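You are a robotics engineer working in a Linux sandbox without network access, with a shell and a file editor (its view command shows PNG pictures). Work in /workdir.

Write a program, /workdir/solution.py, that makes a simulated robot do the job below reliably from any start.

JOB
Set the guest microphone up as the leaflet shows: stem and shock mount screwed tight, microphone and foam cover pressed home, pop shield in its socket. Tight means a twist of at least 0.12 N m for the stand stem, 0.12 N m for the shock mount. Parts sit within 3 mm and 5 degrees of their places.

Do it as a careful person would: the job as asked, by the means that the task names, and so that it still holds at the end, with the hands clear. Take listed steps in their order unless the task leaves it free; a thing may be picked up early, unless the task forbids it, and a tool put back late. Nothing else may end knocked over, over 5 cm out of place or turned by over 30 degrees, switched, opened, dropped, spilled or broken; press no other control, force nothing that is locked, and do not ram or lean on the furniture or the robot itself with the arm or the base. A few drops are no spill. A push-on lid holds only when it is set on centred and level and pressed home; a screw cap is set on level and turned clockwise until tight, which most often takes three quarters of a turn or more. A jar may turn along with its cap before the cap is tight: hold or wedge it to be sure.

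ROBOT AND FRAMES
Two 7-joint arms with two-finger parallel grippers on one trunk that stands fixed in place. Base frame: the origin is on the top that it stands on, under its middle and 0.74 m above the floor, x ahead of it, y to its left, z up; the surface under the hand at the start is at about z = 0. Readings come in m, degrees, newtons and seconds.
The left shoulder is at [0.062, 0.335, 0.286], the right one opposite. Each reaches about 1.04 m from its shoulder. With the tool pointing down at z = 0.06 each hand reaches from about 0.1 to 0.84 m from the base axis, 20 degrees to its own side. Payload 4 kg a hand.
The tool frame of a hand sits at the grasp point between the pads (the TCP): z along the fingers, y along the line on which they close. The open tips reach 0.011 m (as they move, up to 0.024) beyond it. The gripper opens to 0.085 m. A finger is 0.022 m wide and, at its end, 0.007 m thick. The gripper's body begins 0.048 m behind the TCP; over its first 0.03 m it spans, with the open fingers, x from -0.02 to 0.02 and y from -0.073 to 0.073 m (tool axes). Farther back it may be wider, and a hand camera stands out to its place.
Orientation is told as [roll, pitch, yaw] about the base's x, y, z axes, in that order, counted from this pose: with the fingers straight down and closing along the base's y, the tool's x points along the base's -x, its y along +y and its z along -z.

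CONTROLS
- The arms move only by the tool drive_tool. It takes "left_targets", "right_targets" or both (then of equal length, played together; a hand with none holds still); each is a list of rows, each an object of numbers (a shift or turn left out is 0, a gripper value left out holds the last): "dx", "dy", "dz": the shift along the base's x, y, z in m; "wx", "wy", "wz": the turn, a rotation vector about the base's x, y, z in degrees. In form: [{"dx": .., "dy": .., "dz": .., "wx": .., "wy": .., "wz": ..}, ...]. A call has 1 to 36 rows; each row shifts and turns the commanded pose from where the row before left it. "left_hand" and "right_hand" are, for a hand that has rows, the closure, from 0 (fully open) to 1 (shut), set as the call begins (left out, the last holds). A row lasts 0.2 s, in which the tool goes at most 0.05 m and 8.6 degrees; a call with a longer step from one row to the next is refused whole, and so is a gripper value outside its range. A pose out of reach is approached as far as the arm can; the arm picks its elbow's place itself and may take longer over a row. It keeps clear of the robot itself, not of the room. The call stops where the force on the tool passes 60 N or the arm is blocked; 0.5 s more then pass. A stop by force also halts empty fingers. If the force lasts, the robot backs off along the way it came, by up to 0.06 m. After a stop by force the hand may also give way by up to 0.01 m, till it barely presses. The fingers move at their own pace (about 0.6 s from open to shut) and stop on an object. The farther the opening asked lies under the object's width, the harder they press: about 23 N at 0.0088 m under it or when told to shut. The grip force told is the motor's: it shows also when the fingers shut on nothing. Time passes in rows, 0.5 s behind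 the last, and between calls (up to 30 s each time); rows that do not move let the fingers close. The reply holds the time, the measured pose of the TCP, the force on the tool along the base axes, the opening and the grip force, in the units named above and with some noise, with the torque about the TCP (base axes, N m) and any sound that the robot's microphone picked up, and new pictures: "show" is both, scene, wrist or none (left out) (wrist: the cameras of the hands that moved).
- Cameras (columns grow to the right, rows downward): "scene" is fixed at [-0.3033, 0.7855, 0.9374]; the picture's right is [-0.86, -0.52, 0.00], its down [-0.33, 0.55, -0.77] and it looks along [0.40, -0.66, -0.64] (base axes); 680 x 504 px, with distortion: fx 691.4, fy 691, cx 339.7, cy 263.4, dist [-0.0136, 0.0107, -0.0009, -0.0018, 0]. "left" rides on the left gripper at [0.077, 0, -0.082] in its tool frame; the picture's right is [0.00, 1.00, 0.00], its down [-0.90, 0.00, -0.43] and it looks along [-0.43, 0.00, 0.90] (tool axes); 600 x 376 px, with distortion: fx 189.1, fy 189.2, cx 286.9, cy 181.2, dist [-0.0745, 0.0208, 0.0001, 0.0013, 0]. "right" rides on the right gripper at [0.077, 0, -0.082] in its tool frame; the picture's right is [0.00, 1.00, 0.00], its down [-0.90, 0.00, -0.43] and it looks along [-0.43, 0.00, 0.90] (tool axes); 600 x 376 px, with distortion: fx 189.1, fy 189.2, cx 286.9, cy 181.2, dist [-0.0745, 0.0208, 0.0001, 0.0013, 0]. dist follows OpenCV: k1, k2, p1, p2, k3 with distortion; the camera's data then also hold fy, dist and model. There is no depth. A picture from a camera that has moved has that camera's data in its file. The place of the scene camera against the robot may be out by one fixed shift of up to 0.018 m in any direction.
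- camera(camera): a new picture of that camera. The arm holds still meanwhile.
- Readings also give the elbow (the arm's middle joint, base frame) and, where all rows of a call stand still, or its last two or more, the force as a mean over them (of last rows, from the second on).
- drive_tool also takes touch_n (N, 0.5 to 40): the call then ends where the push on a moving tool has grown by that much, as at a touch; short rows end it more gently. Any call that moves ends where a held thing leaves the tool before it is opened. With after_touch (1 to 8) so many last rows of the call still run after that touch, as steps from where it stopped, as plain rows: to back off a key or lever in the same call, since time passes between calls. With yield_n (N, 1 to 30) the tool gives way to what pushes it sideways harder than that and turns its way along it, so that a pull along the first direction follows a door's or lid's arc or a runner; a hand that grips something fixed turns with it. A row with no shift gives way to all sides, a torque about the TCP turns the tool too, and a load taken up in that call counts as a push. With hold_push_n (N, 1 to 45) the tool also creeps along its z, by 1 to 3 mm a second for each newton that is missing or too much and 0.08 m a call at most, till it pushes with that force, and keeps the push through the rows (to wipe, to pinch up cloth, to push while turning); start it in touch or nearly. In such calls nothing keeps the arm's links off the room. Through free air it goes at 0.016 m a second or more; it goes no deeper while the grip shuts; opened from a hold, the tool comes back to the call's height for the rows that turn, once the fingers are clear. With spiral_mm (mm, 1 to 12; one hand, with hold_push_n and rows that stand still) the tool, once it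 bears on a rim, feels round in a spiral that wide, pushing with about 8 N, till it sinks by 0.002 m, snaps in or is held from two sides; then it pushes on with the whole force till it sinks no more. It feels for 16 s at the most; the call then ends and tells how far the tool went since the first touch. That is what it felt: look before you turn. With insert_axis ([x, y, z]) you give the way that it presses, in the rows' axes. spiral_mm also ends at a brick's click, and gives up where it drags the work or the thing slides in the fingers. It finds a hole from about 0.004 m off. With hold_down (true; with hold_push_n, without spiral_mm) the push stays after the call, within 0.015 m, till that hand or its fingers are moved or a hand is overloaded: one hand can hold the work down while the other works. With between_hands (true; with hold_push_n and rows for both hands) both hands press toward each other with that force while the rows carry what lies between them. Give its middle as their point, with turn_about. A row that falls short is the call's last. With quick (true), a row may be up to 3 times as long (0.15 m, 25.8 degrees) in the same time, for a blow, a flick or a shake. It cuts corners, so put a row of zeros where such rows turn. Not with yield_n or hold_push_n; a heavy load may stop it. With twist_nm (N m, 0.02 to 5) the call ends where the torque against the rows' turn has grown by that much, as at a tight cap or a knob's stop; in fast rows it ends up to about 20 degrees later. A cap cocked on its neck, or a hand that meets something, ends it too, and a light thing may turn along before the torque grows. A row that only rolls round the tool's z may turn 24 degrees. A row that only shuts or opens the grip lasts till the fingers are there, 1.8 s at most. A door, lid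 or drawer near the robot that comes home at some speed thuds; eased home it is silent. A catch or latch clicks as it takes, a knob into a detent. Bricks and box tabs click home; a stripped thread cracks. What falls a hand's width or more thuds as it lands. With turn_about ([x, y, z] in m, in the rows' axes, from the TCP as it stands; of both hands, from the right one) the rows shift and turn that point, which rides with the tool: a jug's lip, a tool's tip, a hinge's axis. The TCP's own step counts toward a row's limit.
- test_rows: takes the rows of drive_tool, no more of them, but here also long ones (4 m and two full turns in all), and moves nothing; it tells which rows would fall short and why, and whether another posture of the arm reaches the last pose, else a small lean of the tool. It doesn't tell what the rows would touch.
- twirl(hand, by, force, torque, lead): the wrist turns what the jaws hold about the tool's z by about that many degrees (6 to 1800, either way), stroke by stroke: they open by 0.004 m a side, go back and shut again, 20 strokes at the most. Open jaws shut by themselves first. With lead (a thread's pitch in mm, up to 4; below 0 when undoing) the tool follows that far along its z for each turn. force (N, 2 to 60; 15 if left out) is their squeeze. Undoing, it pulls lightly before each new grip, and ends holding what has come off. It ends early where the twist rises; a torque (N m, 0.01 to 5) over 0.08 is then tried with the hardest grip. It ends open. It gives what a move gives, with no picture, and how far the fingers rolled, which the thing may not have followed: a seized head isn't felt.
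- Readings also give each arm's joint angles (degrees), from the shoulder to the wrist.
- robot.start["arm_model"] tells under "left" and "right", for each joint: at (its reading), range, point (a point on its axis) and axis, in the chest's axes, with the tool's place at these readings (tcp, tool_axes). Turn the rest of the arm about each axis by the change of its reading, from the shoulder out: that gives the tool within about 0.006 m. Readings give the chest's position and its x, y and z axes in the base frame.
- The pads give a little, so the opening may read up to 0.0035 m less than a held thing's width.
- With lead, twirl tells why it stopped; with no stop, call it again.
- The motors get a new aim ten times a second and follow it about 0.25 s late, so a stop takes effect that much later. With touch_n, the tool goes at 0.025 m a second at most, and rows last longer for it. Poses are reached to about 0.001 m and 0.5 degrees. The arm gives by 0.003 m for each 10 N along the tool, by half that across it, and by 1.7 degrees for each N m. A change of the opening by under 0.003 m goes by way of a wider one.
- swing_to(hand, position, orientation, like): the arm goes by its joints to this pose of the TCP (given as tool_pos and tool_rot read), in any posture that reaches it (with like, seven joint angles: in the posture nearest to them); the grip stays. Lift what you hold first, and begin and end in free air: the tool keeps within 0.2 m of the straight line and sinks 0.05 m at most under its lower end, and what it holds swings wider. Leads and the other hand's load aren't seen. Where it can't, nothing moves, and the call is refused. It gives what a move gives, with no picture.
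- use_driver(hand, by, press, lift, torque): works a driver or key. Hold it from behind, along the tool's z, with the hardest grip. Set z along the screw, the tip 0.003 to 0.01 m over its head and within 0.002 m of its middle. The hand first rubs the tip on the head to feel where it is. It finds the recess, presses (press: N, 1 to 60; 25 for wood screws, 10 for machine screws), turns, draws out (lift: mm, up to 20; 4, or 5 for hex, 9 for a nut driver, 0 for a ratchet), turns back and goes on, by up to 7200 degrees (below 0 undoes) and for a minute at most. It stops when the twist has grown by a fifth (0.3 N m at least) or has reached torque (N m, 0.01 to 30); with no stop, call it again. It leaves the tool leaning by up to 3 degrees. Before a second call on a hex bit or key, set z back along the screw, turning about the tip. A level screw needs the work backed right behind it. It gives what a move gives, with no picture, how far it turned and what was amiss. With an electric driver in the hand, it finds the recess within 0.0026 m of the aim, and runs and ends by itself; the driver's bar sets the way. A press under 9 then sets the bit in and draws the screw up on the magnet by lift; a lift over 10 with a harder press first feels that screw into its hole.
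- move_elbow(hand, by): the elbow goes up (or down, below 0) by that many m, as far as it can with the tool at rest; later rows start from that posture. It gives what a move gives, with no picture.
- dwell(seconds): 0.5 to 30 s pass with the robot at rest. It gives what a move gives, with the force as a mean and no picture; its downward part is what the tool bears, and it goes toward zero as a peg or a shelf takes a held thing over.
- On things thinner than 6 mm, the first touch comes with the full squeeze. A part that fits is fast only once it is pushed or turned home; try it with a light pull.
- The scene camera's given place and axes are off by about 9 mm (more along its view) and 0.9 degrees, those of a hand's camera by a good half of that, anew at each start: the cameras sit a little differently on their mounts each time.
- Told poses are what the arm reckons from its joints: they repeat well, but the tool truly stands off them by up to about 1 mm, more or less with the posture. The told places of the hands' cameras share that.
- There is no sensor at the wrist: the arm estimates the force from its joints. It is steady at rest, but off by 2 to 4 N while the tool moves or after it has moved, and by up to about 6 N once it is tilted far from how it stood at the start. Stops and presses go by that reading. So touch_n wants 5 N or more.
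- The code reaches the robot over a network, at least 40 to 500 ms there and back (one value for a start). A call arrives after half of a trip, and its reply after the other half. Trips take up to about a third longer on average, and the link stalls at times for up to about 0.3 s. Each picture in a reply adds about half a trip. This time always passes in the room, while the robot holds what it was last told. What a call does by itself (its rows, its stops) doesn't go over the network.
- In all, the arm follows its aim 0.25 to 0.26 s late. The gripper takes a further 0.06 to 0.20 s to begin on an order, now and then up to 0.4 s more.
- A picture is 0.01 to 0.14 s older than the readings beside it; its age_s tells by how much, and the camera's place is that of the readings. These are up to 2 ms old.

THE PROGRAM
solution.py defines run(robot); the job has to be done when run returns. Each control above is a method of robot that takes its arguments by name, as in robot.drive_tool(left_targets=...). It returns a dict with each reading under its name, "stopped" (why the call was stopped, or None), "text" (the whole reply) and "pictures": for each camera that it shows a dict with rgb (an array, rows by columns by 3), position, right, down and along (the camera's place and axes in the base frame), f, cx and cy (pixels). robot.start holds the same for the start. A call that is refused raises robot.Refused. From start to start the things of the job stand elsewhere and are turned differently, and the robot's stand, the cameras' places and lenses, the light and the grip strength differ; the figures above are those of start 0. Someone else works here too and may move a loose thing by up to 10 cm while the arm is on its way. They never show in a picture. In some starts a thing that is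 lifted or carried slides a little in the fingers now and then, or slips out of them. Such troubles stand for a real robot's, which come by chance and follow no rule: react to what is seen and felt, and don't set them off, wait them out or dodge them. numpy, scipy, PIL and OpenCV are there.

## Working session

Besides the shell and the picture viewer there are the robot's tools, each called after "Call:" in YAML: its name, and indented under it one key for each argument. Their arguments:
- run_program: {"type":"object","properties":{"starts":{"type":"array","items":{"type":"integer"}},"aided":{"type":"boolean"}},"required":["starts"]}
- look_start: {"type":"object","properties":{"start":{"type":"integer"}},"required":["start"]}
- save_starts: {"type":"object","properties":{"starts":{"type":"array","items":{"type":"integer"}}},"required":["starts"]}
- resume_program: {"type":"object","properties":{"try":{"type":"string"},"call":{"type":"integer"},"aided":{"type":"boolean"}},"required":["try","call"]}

Start 0 reads:
time: 0.0
left_tool_pos: [0.5404, 0.0621, 0.2872]
left_tool_rot: [0.0, 0.0, 0.0]
left_contact_force: [0.0, 0.0, 0.0]
left_moment: [0.0, 0.0, 0.0]
left_opening: 0.0852
left_gripper_force: 0.0
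left_joint angles: [17.2, 36.6, -24.3, 61.6, 14.2, 84.5, 141.5]
left_elbow: [0.2988, 0.2621, 0.625]
right_tool_pos: [0.3761, -0.2646, 0.3458]
right_tool_rot: [0.0, 0.0, 0.0]
right_contact_force: [0.0, 0.0, 0.0]
right_moment: [0.0, 0.0, 0.0]
right_opening: 0.0852
right_gripper_force: 0.0
right_joint angles: [120.1, -30.4, 73.8, 99.2, 29.1, 90.1, 131.3]
right_elbow: [0.1729, -0.5048, 0.652]
chest position: [-0.0001, -0.0001, 0.2858]
chest axes: [[1.0, 0.0, 0.0], [0.0, 1.0, 0.0], [0.0, 0.0, 1.0]]
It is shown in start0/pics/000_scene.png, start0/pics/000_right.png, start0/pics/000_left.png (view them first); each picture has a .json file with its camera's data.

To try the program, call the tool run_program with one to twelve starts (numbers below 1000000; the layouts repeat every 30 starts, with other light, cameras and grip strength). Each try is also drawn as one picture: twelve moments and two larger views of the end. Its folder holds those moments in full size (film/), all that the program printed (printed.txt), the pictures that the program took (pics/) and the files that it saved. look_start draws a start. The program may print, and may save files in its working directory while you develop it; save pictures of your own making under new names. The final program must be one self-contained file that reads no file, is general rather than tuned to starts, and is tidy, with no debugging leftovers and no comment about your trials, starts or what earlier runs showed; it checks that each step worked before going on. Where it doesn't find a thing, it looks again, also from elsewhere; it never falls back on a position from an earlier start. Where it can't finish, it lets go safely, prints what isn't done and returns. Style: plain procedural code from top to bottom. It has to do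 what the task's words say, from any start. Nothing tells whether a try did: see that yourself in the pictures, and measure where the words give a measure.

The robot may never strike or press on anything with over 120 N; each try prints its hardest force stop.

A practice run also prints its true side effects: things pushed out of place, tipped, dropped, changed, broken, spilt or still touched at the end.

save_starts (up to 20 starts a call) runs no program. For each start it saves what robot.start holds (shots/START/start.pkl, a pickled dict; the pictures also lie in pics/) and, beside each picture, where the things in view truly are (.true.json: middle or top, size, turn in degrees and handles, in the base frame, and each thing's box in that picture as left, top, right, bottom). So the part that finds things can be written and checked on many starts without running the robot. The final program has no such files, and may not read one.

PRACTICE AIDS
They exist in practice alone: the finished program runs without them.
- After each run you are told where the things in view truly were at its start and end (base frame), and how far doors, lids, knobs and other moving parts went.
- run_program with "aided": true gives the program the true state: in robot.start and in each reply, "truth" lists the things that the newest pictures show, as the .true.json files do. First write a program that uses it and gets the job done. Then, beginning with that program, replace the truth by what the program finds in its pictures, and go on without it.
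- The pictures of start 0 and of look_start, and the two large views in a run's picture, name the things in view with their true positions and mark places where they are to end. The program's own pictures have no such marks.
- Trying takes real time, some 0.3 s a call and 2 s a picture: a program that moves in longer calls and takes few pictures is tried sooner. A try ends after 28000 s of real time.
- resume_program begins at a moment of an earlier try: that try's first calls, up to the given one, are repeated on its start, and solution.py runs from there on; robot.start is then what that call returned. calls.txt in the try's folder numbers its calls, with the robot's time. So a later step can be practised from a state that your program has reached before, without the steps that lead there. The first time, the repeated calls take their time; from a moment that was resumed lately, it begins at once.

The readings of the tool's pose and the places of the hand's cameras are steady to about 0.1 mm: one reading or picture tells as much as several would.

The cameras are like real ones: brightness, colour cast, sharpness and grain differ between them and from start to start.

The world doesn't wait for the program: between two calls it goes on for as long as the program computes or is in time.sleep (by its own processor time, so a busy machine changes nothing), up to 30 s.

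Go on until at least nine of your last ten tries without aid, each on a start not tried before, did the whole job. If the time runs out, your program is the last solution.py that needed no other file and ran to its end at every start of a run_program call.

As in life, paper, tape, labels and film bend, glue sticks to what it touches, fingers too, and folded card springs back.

```bash
cd /workdir; ls -laR . | head -50; cat start0/pics/*.json; nproc; free -g; python3 -c "import cv2, scipy, numpy; print(cv2.__version__, scipy.__version__, numpy.__version__)"; pip list 2>/dev/null
```

```text
.:
total 16
drwxr-xr-x  4 agent agent 4096 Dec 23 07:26 .
drwxr-xr-x 22 root  root  4096 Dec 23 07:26 ..
drwxr-xr-x  2 agent agent 4096 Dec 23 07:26 pics
drwxr-xr-x  3 agent agent 4096 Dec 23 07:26 start0

./pics:
total 8
drwxr-xr-x 2 agent agent 4096 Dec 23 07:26 .
drwxr-xr-x 4 agent agent 4096 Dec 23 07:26 ..

./start0:
total 12
drwxr-xr-x 3 agent agent 4096 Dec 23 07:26 .
drwxr-xr-x 4 agent agent 4096 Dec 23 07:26 ..
drwxr-xr-x 2 agent agent 4096 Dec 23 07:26 pics

./start0/pics:
total 992
drwxr-xr-x 2 agent agent   4096 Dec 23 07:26 .
drwxr-xr-x 3 agent agent   4096 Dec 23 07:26 ..
-rw-r--r-- 1 agent agent    271 Jan  1  1970 000_left.json
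-rw-r--r-- 1 agent agent 296069 Jan  1  1970 000_left.png
-rw-r--r-- 1 agent agent    276 Jan  1  1970 000_right.json
-rw-r--r-- 1 agent agent 264297 Jan  1  1970 000_right.png
-rw-r--r-- 1 agent agent    278 Jan  1  1970 000_scene.json
-rw-r--r-- 1 agent agent 428488 Jan  1  1970 000_scene.png
{"position": [0.4631, 0.0614, 0.3699], "right": [0.0, 1.0, -0.0018], "down": [0.9028, 0.0008, 0.4301], "along": [0.4301, -0.0017, -0.9028], "f": 189.1, "cx": 286.9, "cy": 181.2, "fy": 189.2, "dist": [-0.0745, 0.0208, 0.0001, 0.0013, 0], "model": "radial", "age_s": 0.045}{"position": [0.2991, -0.2664, 0.4268], "right": [0.0006, 1.0, -0.0006], "down": [0.9025, -0.0002, 0.4306], "along": [0.4306, -0.0008, -0.9025], "f": 189.1, "cx": 286.9, "cy": 181.2, "fy": 189.2, "dist": [-0.0745, 0.0208, 0.0001, 0.0013, 0], "model": "radial", "age_s": 0.031}{"position": [-0.3033, 0.7855, 0.9374], "right": [-0.8556, -0.5176, 0.0], "down": [-0.332, 0.5489, -0.7671], "along": [0.397, -0.6564, -0.6415], "f": 691.4, "cx": 339.7, "cy": 263.4, "fy": 691.0, "dist": [-0.0136, 0.0107, -0.0009, -0.0018, 0], "model": "radial", "age_s": 0.024}2
               total        used        free      shared  buff/cache   available
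Mem:               3           0           3           0           0           3
Swap:              0           0           0
4.12.0 1.16.1 2.3.5
```

View /workdir/start0/pics/000_scene.png

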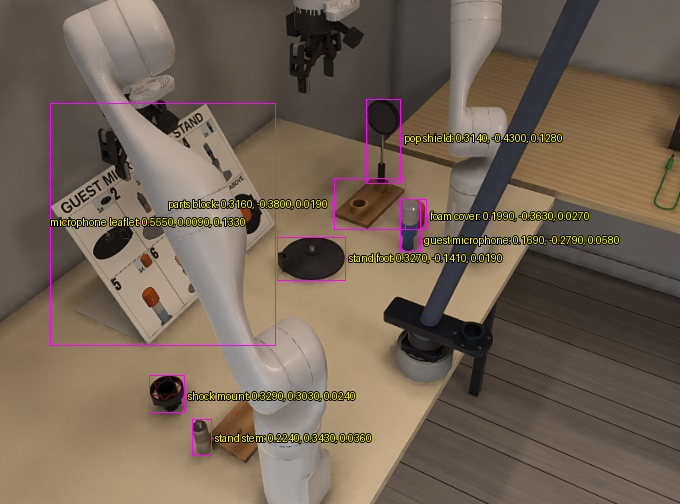

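View /workdir/start0/pics/000_left.png

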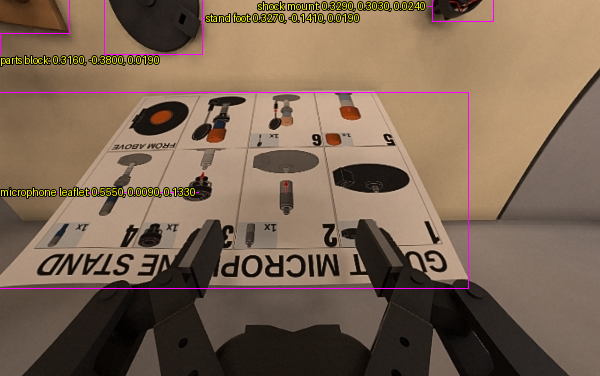

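View /workdir/start0/pics/000_right.png

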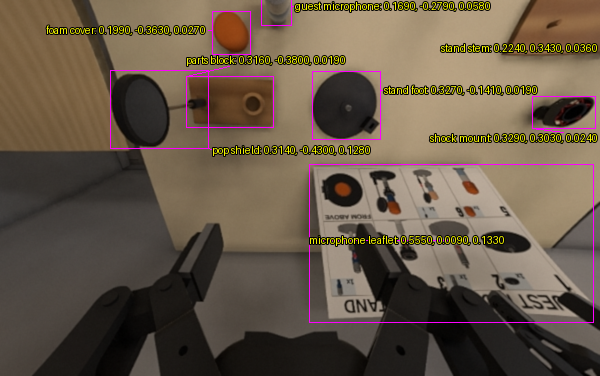

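Call:
save_starts:
  starts: [0,1,2,3,4,5,6,7,8,9,10,11,12,13,14,15,16,17,18,19]

```text
shots/0: start.pkl, pics/000_scene.true.json, pics/000_right.true.json, pics/000_left.true.json
shots/1: start.pkl, pics/000_scene.true.json, pics/000_right.true.json, pics/000_left.true.json
shots/2: start.pkl, pics/000_scene.true.json, pics/000_right.true.json, pics/000_left.true.json
shots/3: start.pkl, pics/000_scene.true.json, pics/000_right.true.json, pics/000_left.true.json
shots/4: start.pkl, pics/000_scene.true.json, pics/000_right.true.json, pics/000_left.true.json
shots/5: start.pkl, pics/000_scene.true.json, pics/000_right.true.json, pics/000_left.true.json
shots/6: start.pkl, pics/000_scene.true.json, pics/000_right.true.json, pics/000_left.true.json
shots/7: start.pkl, pics/000_scene.true.json, pics/000_right.true.json, pics/000_left.true.json
shots/8: start.pkl, pics/000_scene.true.json, pics/000_right.true.json, pics/000_left.true.json
shots/9: start.pkl, pics/000_scene.true.json, pics/000_right.true.json, pics/000_left.true.json
shots/10: start.pkl, pics/000_scene.true.json, pics/000_right.true.json, pics/000_left.true.json
shots/11: start.pkl, pics/000_scene.true.json, pics/000_right.true.json, pics/000_left.true.json
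shots/12: start.pkl, pics/000_scene.true.json, pics/000_right.true.json, pics/000_left.true.json
shots/13: start.pkl, pics/000_scene.true.json, pics/000_right.true.json, pics/000_left.true.json
shots/14: start.pkl, pics/000_scene.true.json, pics/000_right.true.json, pics/000_left.true.json
shots/15: start.pkl, pics/000_scene.true.json, pics/000_right.true.json, pics/000_left.true.json
shots/16: start.pkl, pics/000_scene.true.json, pics/000_right.true.json, pics/000_left.true.json
shots/17: start.pkl, pics/000_scene.true.json, pics/000_right.true.json, pics/000_left.true.json
shots/18: start.pkl, pics/000_scene.true.json, pics/000_right.true.json, pics/000_left.true.json
shots/19: start.pkl, pics/000_scene.true.json, pics/000_right.true.json, pics/000_left.true.json
```

```bash
cd /workdir; ls -R shots | head -40; ls pics | head; cat shots/0/*.true.json 2>/dev/null | head -200; find . -name "*.true.json" | head
```

```text
shots:
0
1
10
11
12
13
14
15
16
17
18
19
2
3
4
5
6
7
8
9

shots/0:
pics
start.pkl

shots/0/pics:
000_left.json
000_left.png
000_left.true.json
000_right.json
000_right.png
000_right.true.json
000_scene.json
000_scene.png
000_scene.true.json

shots/1:
pics
start.pkl
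./shots/3/pics/000_scene.true.json
./shots/3/pics/000_right.true.json
./shots/3/pics/000_left.true.json
./shots/8/pics/000_scene.true.json
./shots/8/pics/000_right.true.json
./shots/8/pics/000_left.true.json
./shots/5/pics/000_scene.true.json
./shots/5/pics/000_right.true.json
./shots/5/pics/000_left.true.json
./shots/17/pics/000_scene.true.json
```

```bash
cd /workdir; cat shots/0/pics/000_scene.true.json; echo; cat shots/0/pics/000_right.true.json; echo; python3 -c "
import pickle
d=pickle.load(open('shots/0/start.pkl','rb'))
for k,v in d.items():
    if k=='pictures':
        for c,p in v.items(): print(c,{a:(b.shape if a=='rgb' else b) for a,b in p.items()})
    else: print(k,repr(v))
"
```

```text
{"time_s": 0.0, "things": [{"name": "stand foot", "centre": [0.327, -0.141, 0.019], "size": [0.141, 0.136, 0.038], "yaw": 57.0, "tilt": 0, "foot_top_z": [0.0, 0.038], "box": [277, 237, 345, 280]}, {"name": "pop shield", "centre": [0.314, -0.43, 0.128], "size": [0.017, 0.08, 0.23], "yaw": -93.0, "tilt": 0, "foot_top_z": [0.013, 0.243], "box": [366, 99, 400, 183]}, {"name": "stand stem", "centre": [0.224, 0.343, 0.036], "size": [0.023, 0.023, 0.072], "yaw": 118.0, "tilt": 0, "foot_top_z": [0.0, 0.072], "box": [192, 419, 211, 455]}, {"name": "shock mount", "centre": [0.329, 0.303, 0.024], "size": [0.055, 0.055, 0.048], "yaw": 122.0, "tilt": 0, "foot_top_z": [0.0, 0.048], "box": [149, 375, 184, 412]}, {"name": "guest microphone", "centre": [0.169, -0.279, 0.058], "size": [0.038, 0.037, 0.115], "yaw": -89.0, "tilt": 0, "foot_top_z": [0.0, 0.115], "box": [400, 199, 420, 251]}, {"name": "foam cover", "centre": [0.199, -0.363, 0.027], "size": [0.054, 0.054, 0.054], "yaw": -90.0, "tilt": 0, "foot_top_z": [0.0, 0.054], "box": [400, 199, 426, 229]}, {"name": "microphone leaflet", "centre":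 [0.555, 0.009, 0.133], "size": [0.42, 0.193, 0.265], "yaw": -89.0, "tilt": 0, "foot_top_z": [0.0, 0.265], "box": [50, 103, 275, 345]}, {"name": "parts block", "centre": [0.316, -0.38, 0.019], "size": [0.17, 0.09, 0.037], "yaw": -93.0, "tilt": 0, "foot_top_z": [0.0, 0.037], "box": [334, 178, 405, 229]}]}
{"time_s": 0.0, "things": [{"name": "stand foot", "centre": [0.327, -0.141, 0.019], "size": [0.141, 0.136, 0.038], "yaw": 57.0, "tilt": 0, "foot_top_z": [0.0, 0.038], "box": [312, 71, 380, 139]}, {"name": "pop shield", "centre": [0.314, -0.43, 0.128], "size": [0.017, 0.08, 0.23], "yaw": -93.0, "tilt": 0, "foot_top_z": [0.013, 0.243], "box": [110, 70, 208, 148]}, {"name": "stand stem", "centre": [0.224, 0.343, 0.036], "size": [0.023, 0.023, 0.072], "yaw": 118.0, "tilt": 0, "foot_top_z": [0.0, 0.072], "box": [600, 36, 628, 57]}, {"name": "shock mount", "centre": [0.329, 0.303, 0.024], "size": [0.055, 0.055, 0.048], "yaw": 122.0, "tilt": 0, "foot_top_z": [0.0, 0.048], "box": [532, 96, 595, 128]}, {"name": "guest microphone", "centre": [0.169, -0.279, 0.058], "size": [0.038, 0.037, 0.115], "yaw": -89.0, "tilt": 0, "foot_top_z": [0.0, 0.115], "box": [261, -17, 291, 25]}, {"name": "foam cover", "centre": [0.199, -0.363, 0.027], "size": [0.054, 0.054, 0.054], "yaw": -90.0, "tilt": 0, "foot_top_z": [0.0, 0.054], "box": [212, 11, 250, 54]}, {"name": "microphone leaflet", "centre": [0.555, 0.009, 0.133], "size": [0.42, 0.193, 0.265], "yaw": -89.0, "tilt": 0, "foot_top_z": [0.0, 0.265], "box": [309, 164, 593, 322]}, {"name": "parts block", "centre": [0.316, -0.38, 0.019], "size": [0.17, 0.09, 0.037], "yaw": -93.0, "tilt": 0, "foot_top_z": [0.0, 0.037], "box": [186, 76, 273, 127]}]}
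stopped None
text 'time: 0.0\nleft_tool_pos: [0.5404, 0.0621, 0.2872]\nleft_tool_rot: [0.0, 0.0, 0.0]\nleft_contact_force: [0.0, 0.0, 0.0]\nleft_moment: [0.0, 0.0, 0.0]\nleft_opening: 0.0852\nleft_gripper_force: 0.0\nleft_joint angles: [17.2, 36.6, -24.3, 61.6, 14.2, 84.5, 141.5]\nleft_elbow: [0.2988, 0.2621, 0.625]\nright_tool_pos: [0.3761, -0.2646, 0.3458]\nright_tool_rot: [0.0, 0.0, 0.0]\nright_contact_force: [0.0, 0.0, 0.0]\nright_moment: [0.0, 0.0, 0.0]\nright_opening: 0.0852\nright_gripper_force: 0.0\nright_joint angles: [120.1, -30.4, 73.8, 99.2, 29.1, 90.1, 131.3]\nright_elbow: [0.1729, -0.5048, 0.652]\nchest position: [-0.0001, -0.0001, 0.2858]\nchest axes: [[1.0, 0.0, 0.0], [0.0, 1.0, 0.0], [0.0, 0.0, 1.0]]'
time 0.0
left_tool_pos [0.5404, 0.0621, 0.2872]
left_tool_rot [0.0, 0.0, 0.0]
left_contact_force [0.0, 0.0, 0.0]
left_moment [0.0, 0.0, 0.0]
left_opening 0.0852
left_gripper_force 0.0
left_joint angles [17.2, 36.6, -24.3, 61.6, 14.2, 84.5, 141.5]
left_elbow [0.2988, 0.2621, 0.625]
right_tool_pos [0.3761, -0.2646, 0.3458]
right_tool_rot [0.0, 0.0, 0.0]
right_contact_force [0.0, 0.0, 0.0]
right_moment [0.0, 0.0, 0.0]
right_opening 0.0852
right_gripper_force 0.0
right_joint angles [120.1, -30.4, 73.8, 99.2, 29.1, 90.1, 131.3]
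right_elbow [0.1729, -0.5048, 0.652]
chest position [-0.0001, -0.0001, 0.2858]
chest axes [[1.0, 0.0, 0.0], [0.0, 1.0, 0.0], [0.0, 0.0, 1.0]]
scene {'position': array([-0.3033,  0.7855,  0.9374]), 'right': array([-0.8556, -0.5176,  0.    ]), 'down': array([-0.332 ,  0.5489, -0.7671]), 'along': array([ 0.397 , -0.6564, -0.6415]), 'f': 691.4, 'cx': 339.7, 'cy': 263.4, 'fy': 691.0, 'dist': array([-0.0136,  0.0107, -0.0009, -0.0018,  0.    ]), 'model': 'radial', 'age_s': 0.024, 'rgb': (504, 680, 3)}
right {'position': array([ 0.2991, -0.2664,  0.4268]), 'right': array([ 6.e-04,  1.e+00, -6.e-04]), 'down': array([ 9.025e-01, -2.000e-04,  4.306e-01]), 'along': array([ 4.306e-01, -8.000e-04, -9.025e-01]), 'f': 189.1, 'cx': 286.9, 'cy': 181.2, 'fy': 189.2, 'dist': array([-0.0745,  0.0208,  0.0001,  0.0013,  0.    ]), 'model': 'radial', 'age_s': 0.031, 'rgb': (376, 600, 3)}
left {'position': array([0.4631, 0.0614, 0.3699]), 'right': array([ 0.    ,  1.    , -0.0018]), 'down': array([9.028e-01, 8.000e-04, 4.301e-01]), 'along': array([ 0.4301, -0.0017, -0.9028]), 'f': 189.1, 'cx': 286.9, 'cy': 181.2, 'fy': 189.2, 'dist': array([-0.0745,  0.0208,  0.0001,  0.0013,  0.    ]), 'model': 'radial', 'age_s': 0.045, 'rgb': (376, 600, 3)}
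arm_model {'left': {'at': [17.18, 36.57, -24.28, 61.63, 14.22, 84.45, 141.52], 'range': [[-175.0, 175.0], [-126.0, 126.0], [-175.0, 175.0], [2.0, 145.0], [-175.0, 175.0], [-117.0, 117.0], [-175.0, 175.0]], 'point': [[0.06, 0.33, -0.1283], [0.0616, 0.3351, 0.0], [0.1832, 0.3042, 0.169], [0.2992, 0.2623, 0.3395], [0.4579, 0.1282, 0.321], [0.5403, 0.0624, 0.3108], [0.5402, 0.0622, 0.1434]], 'axis': [[0.0, 0.0, -1.0], [0.2953, 0.9554, 0.0], [0.5692, -0.176, 0.8031], [0.5847, 0.7733, -0.245], [0.779, -0.6196, -0.0963], [0.6224, 0.7827, -0.0006], [0.0, -0.0007, -1.0]], 'slides': [False, False, False, False, False, False, False], 'tcp': [0.5402, 0.0621, 0.0013], 'tool_axes': [[-1.0, 0.0002, 0.0], [0.0002, 1.0, -0.0007], [0.0, -0.0007, -1.0]]}, 'right': {'at': [120.09, -30.41, 73.78, 99.19, 29.09, 90.08, 131.28], 'range': [[-175.0, 175.0], [-126.0, 126.0], [-175.0, 175.0], [2.0, 145.0], [-175.0, 175.0], [-117.0, 117.0], [-175.0, 175.0]], 'point': [[0.06, -0.33, -0.1283], [0.0647, -0.3273, 0.0], [0.1236, -0.4163, 0.1815], [0.1728, -0.5047, 0.366], [0.3062, -0.3445, 0.3695], [0.376, -0.2649, 0.3697], [0.376, -0.2647, 0.2022]], 'axis': [[0.0, 0.0, 1.0], [-0.8652, -0.5014, 0.0], [-0.2538, 0.438, -0.8624], [-0.6569, 0.5764, 0.4861], [-0.6603, -0.751, -0.0018], [-0.751, 0.6603, -0.0001], [-0.0004, -0.0003, 1.0]], 'slides': [False, False, False, False, False, False, False], 'tcp': [0.376, -0.2647, 0.0602], 'tool_axes': [[-1.0, 0.0008, -0.0004], [0.0008, 1.0, 0.0003], [0.0004, 0.0003, -1.0]]}}
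```

Call:
save_starts:
  starts: [20,21,22,23,24,25,26,27,28,29]

```text
shots/20: start.pkl, pics/000_scene.true.json, pics/000_right.true.json, pics/000_left.true.json
shots/21: start.pkl, pics/000_scene.true.json, pics/000_right.true.json, pics/000_left.true.json
shots/22: start.pkl, pics/000_scene.true.json, pics/000_right.true.json, pics/000_left.true.json
shots/23: start.pkl, pics/000_scene.true.json, pics/000_right.true.json, pics/000_left.true.json
shots/24: start.pkl, pics/000_scene.true.json, pics/000_right.true.json, pics/000_left.true.json
shots/25: start.pkl, pics/000_scene.true.json, pics/000_right.true.json, pics/000_left.true.json
shots/26: start.pkl, pics/000_scene.true.json, pics/000_right.true.json, pics/000_left.true.json
shots/27: start.pkl, pics/000_scene.true.json, pics/000_right.true.json, pics/000_left.true.json
shots/28: start.pkl, pics/000_scene.true.json, pics/000_right.true.json, pics/000_left.true.json
shots/29: start.pkl, pics/000_scene.true.json, pics/000_right.true.json, pics/000_left.true.json
```

```bash
cd /workdir; python3 -c "
import json,pickle
for s in range(30):
    T={}
    for c in ['scene','left','right']:
        for t in json.load(open(f'shots/{s}/pics/000_{c}.true.json'))['things']: T[t['name']]=t
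    d=pickle.load(open(f'shots/{s}/start.pkl','rb'))
    print('---',s,d['left_tool_pos'],d['left_tool_rot'],d['right_tool_pos'],d['right_tool_rot'],'cam',d['scene']['position'], d['chest position'], round(d['left']['f']), d['left']['rgb'].shape)
    for n in sorted(T):
        t=T[n]; print('   ',n.ljust(20),t['centre'],t['size'],t['yaw'],t['tilt'],t['foot_top_z'],{k:v for k,v in t.items() if k not in ('name','centre','size','yaw','tilt','foot_top_z','box')} or '')
" > layouts.txt; head -150 layouts.txt
python3 -c "
import cv2,numpy as np
for k in range(5):
    ims=[cv2.imread(f'/workdir/shots/{s}/pics/000_scene.png') for s in range(k*6,k*6+6)]
    ims=[cv2.resize(i,(680,504)) for i in ims]
    cv2.imwrite(f'/tmp/m{k}.png',np.vstack([np.hstack(ims[:3]),np.hstack(ims[3:])]))
"
```

```text
Traceback (most recent call last):
  File "<string>", line 8, in <module>
    print('---',s,d['left_tool_pos'],d['left_tool_rot'],d['right_tool_pos'],d['right_tool_rot'],'cam',d['scene']['position'], d['chest position'], round(d['left']['f']), d['left']['rgb'].shape)
                                                                                                      ~^^^^^^^^^
KeyError: 'scene'
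```

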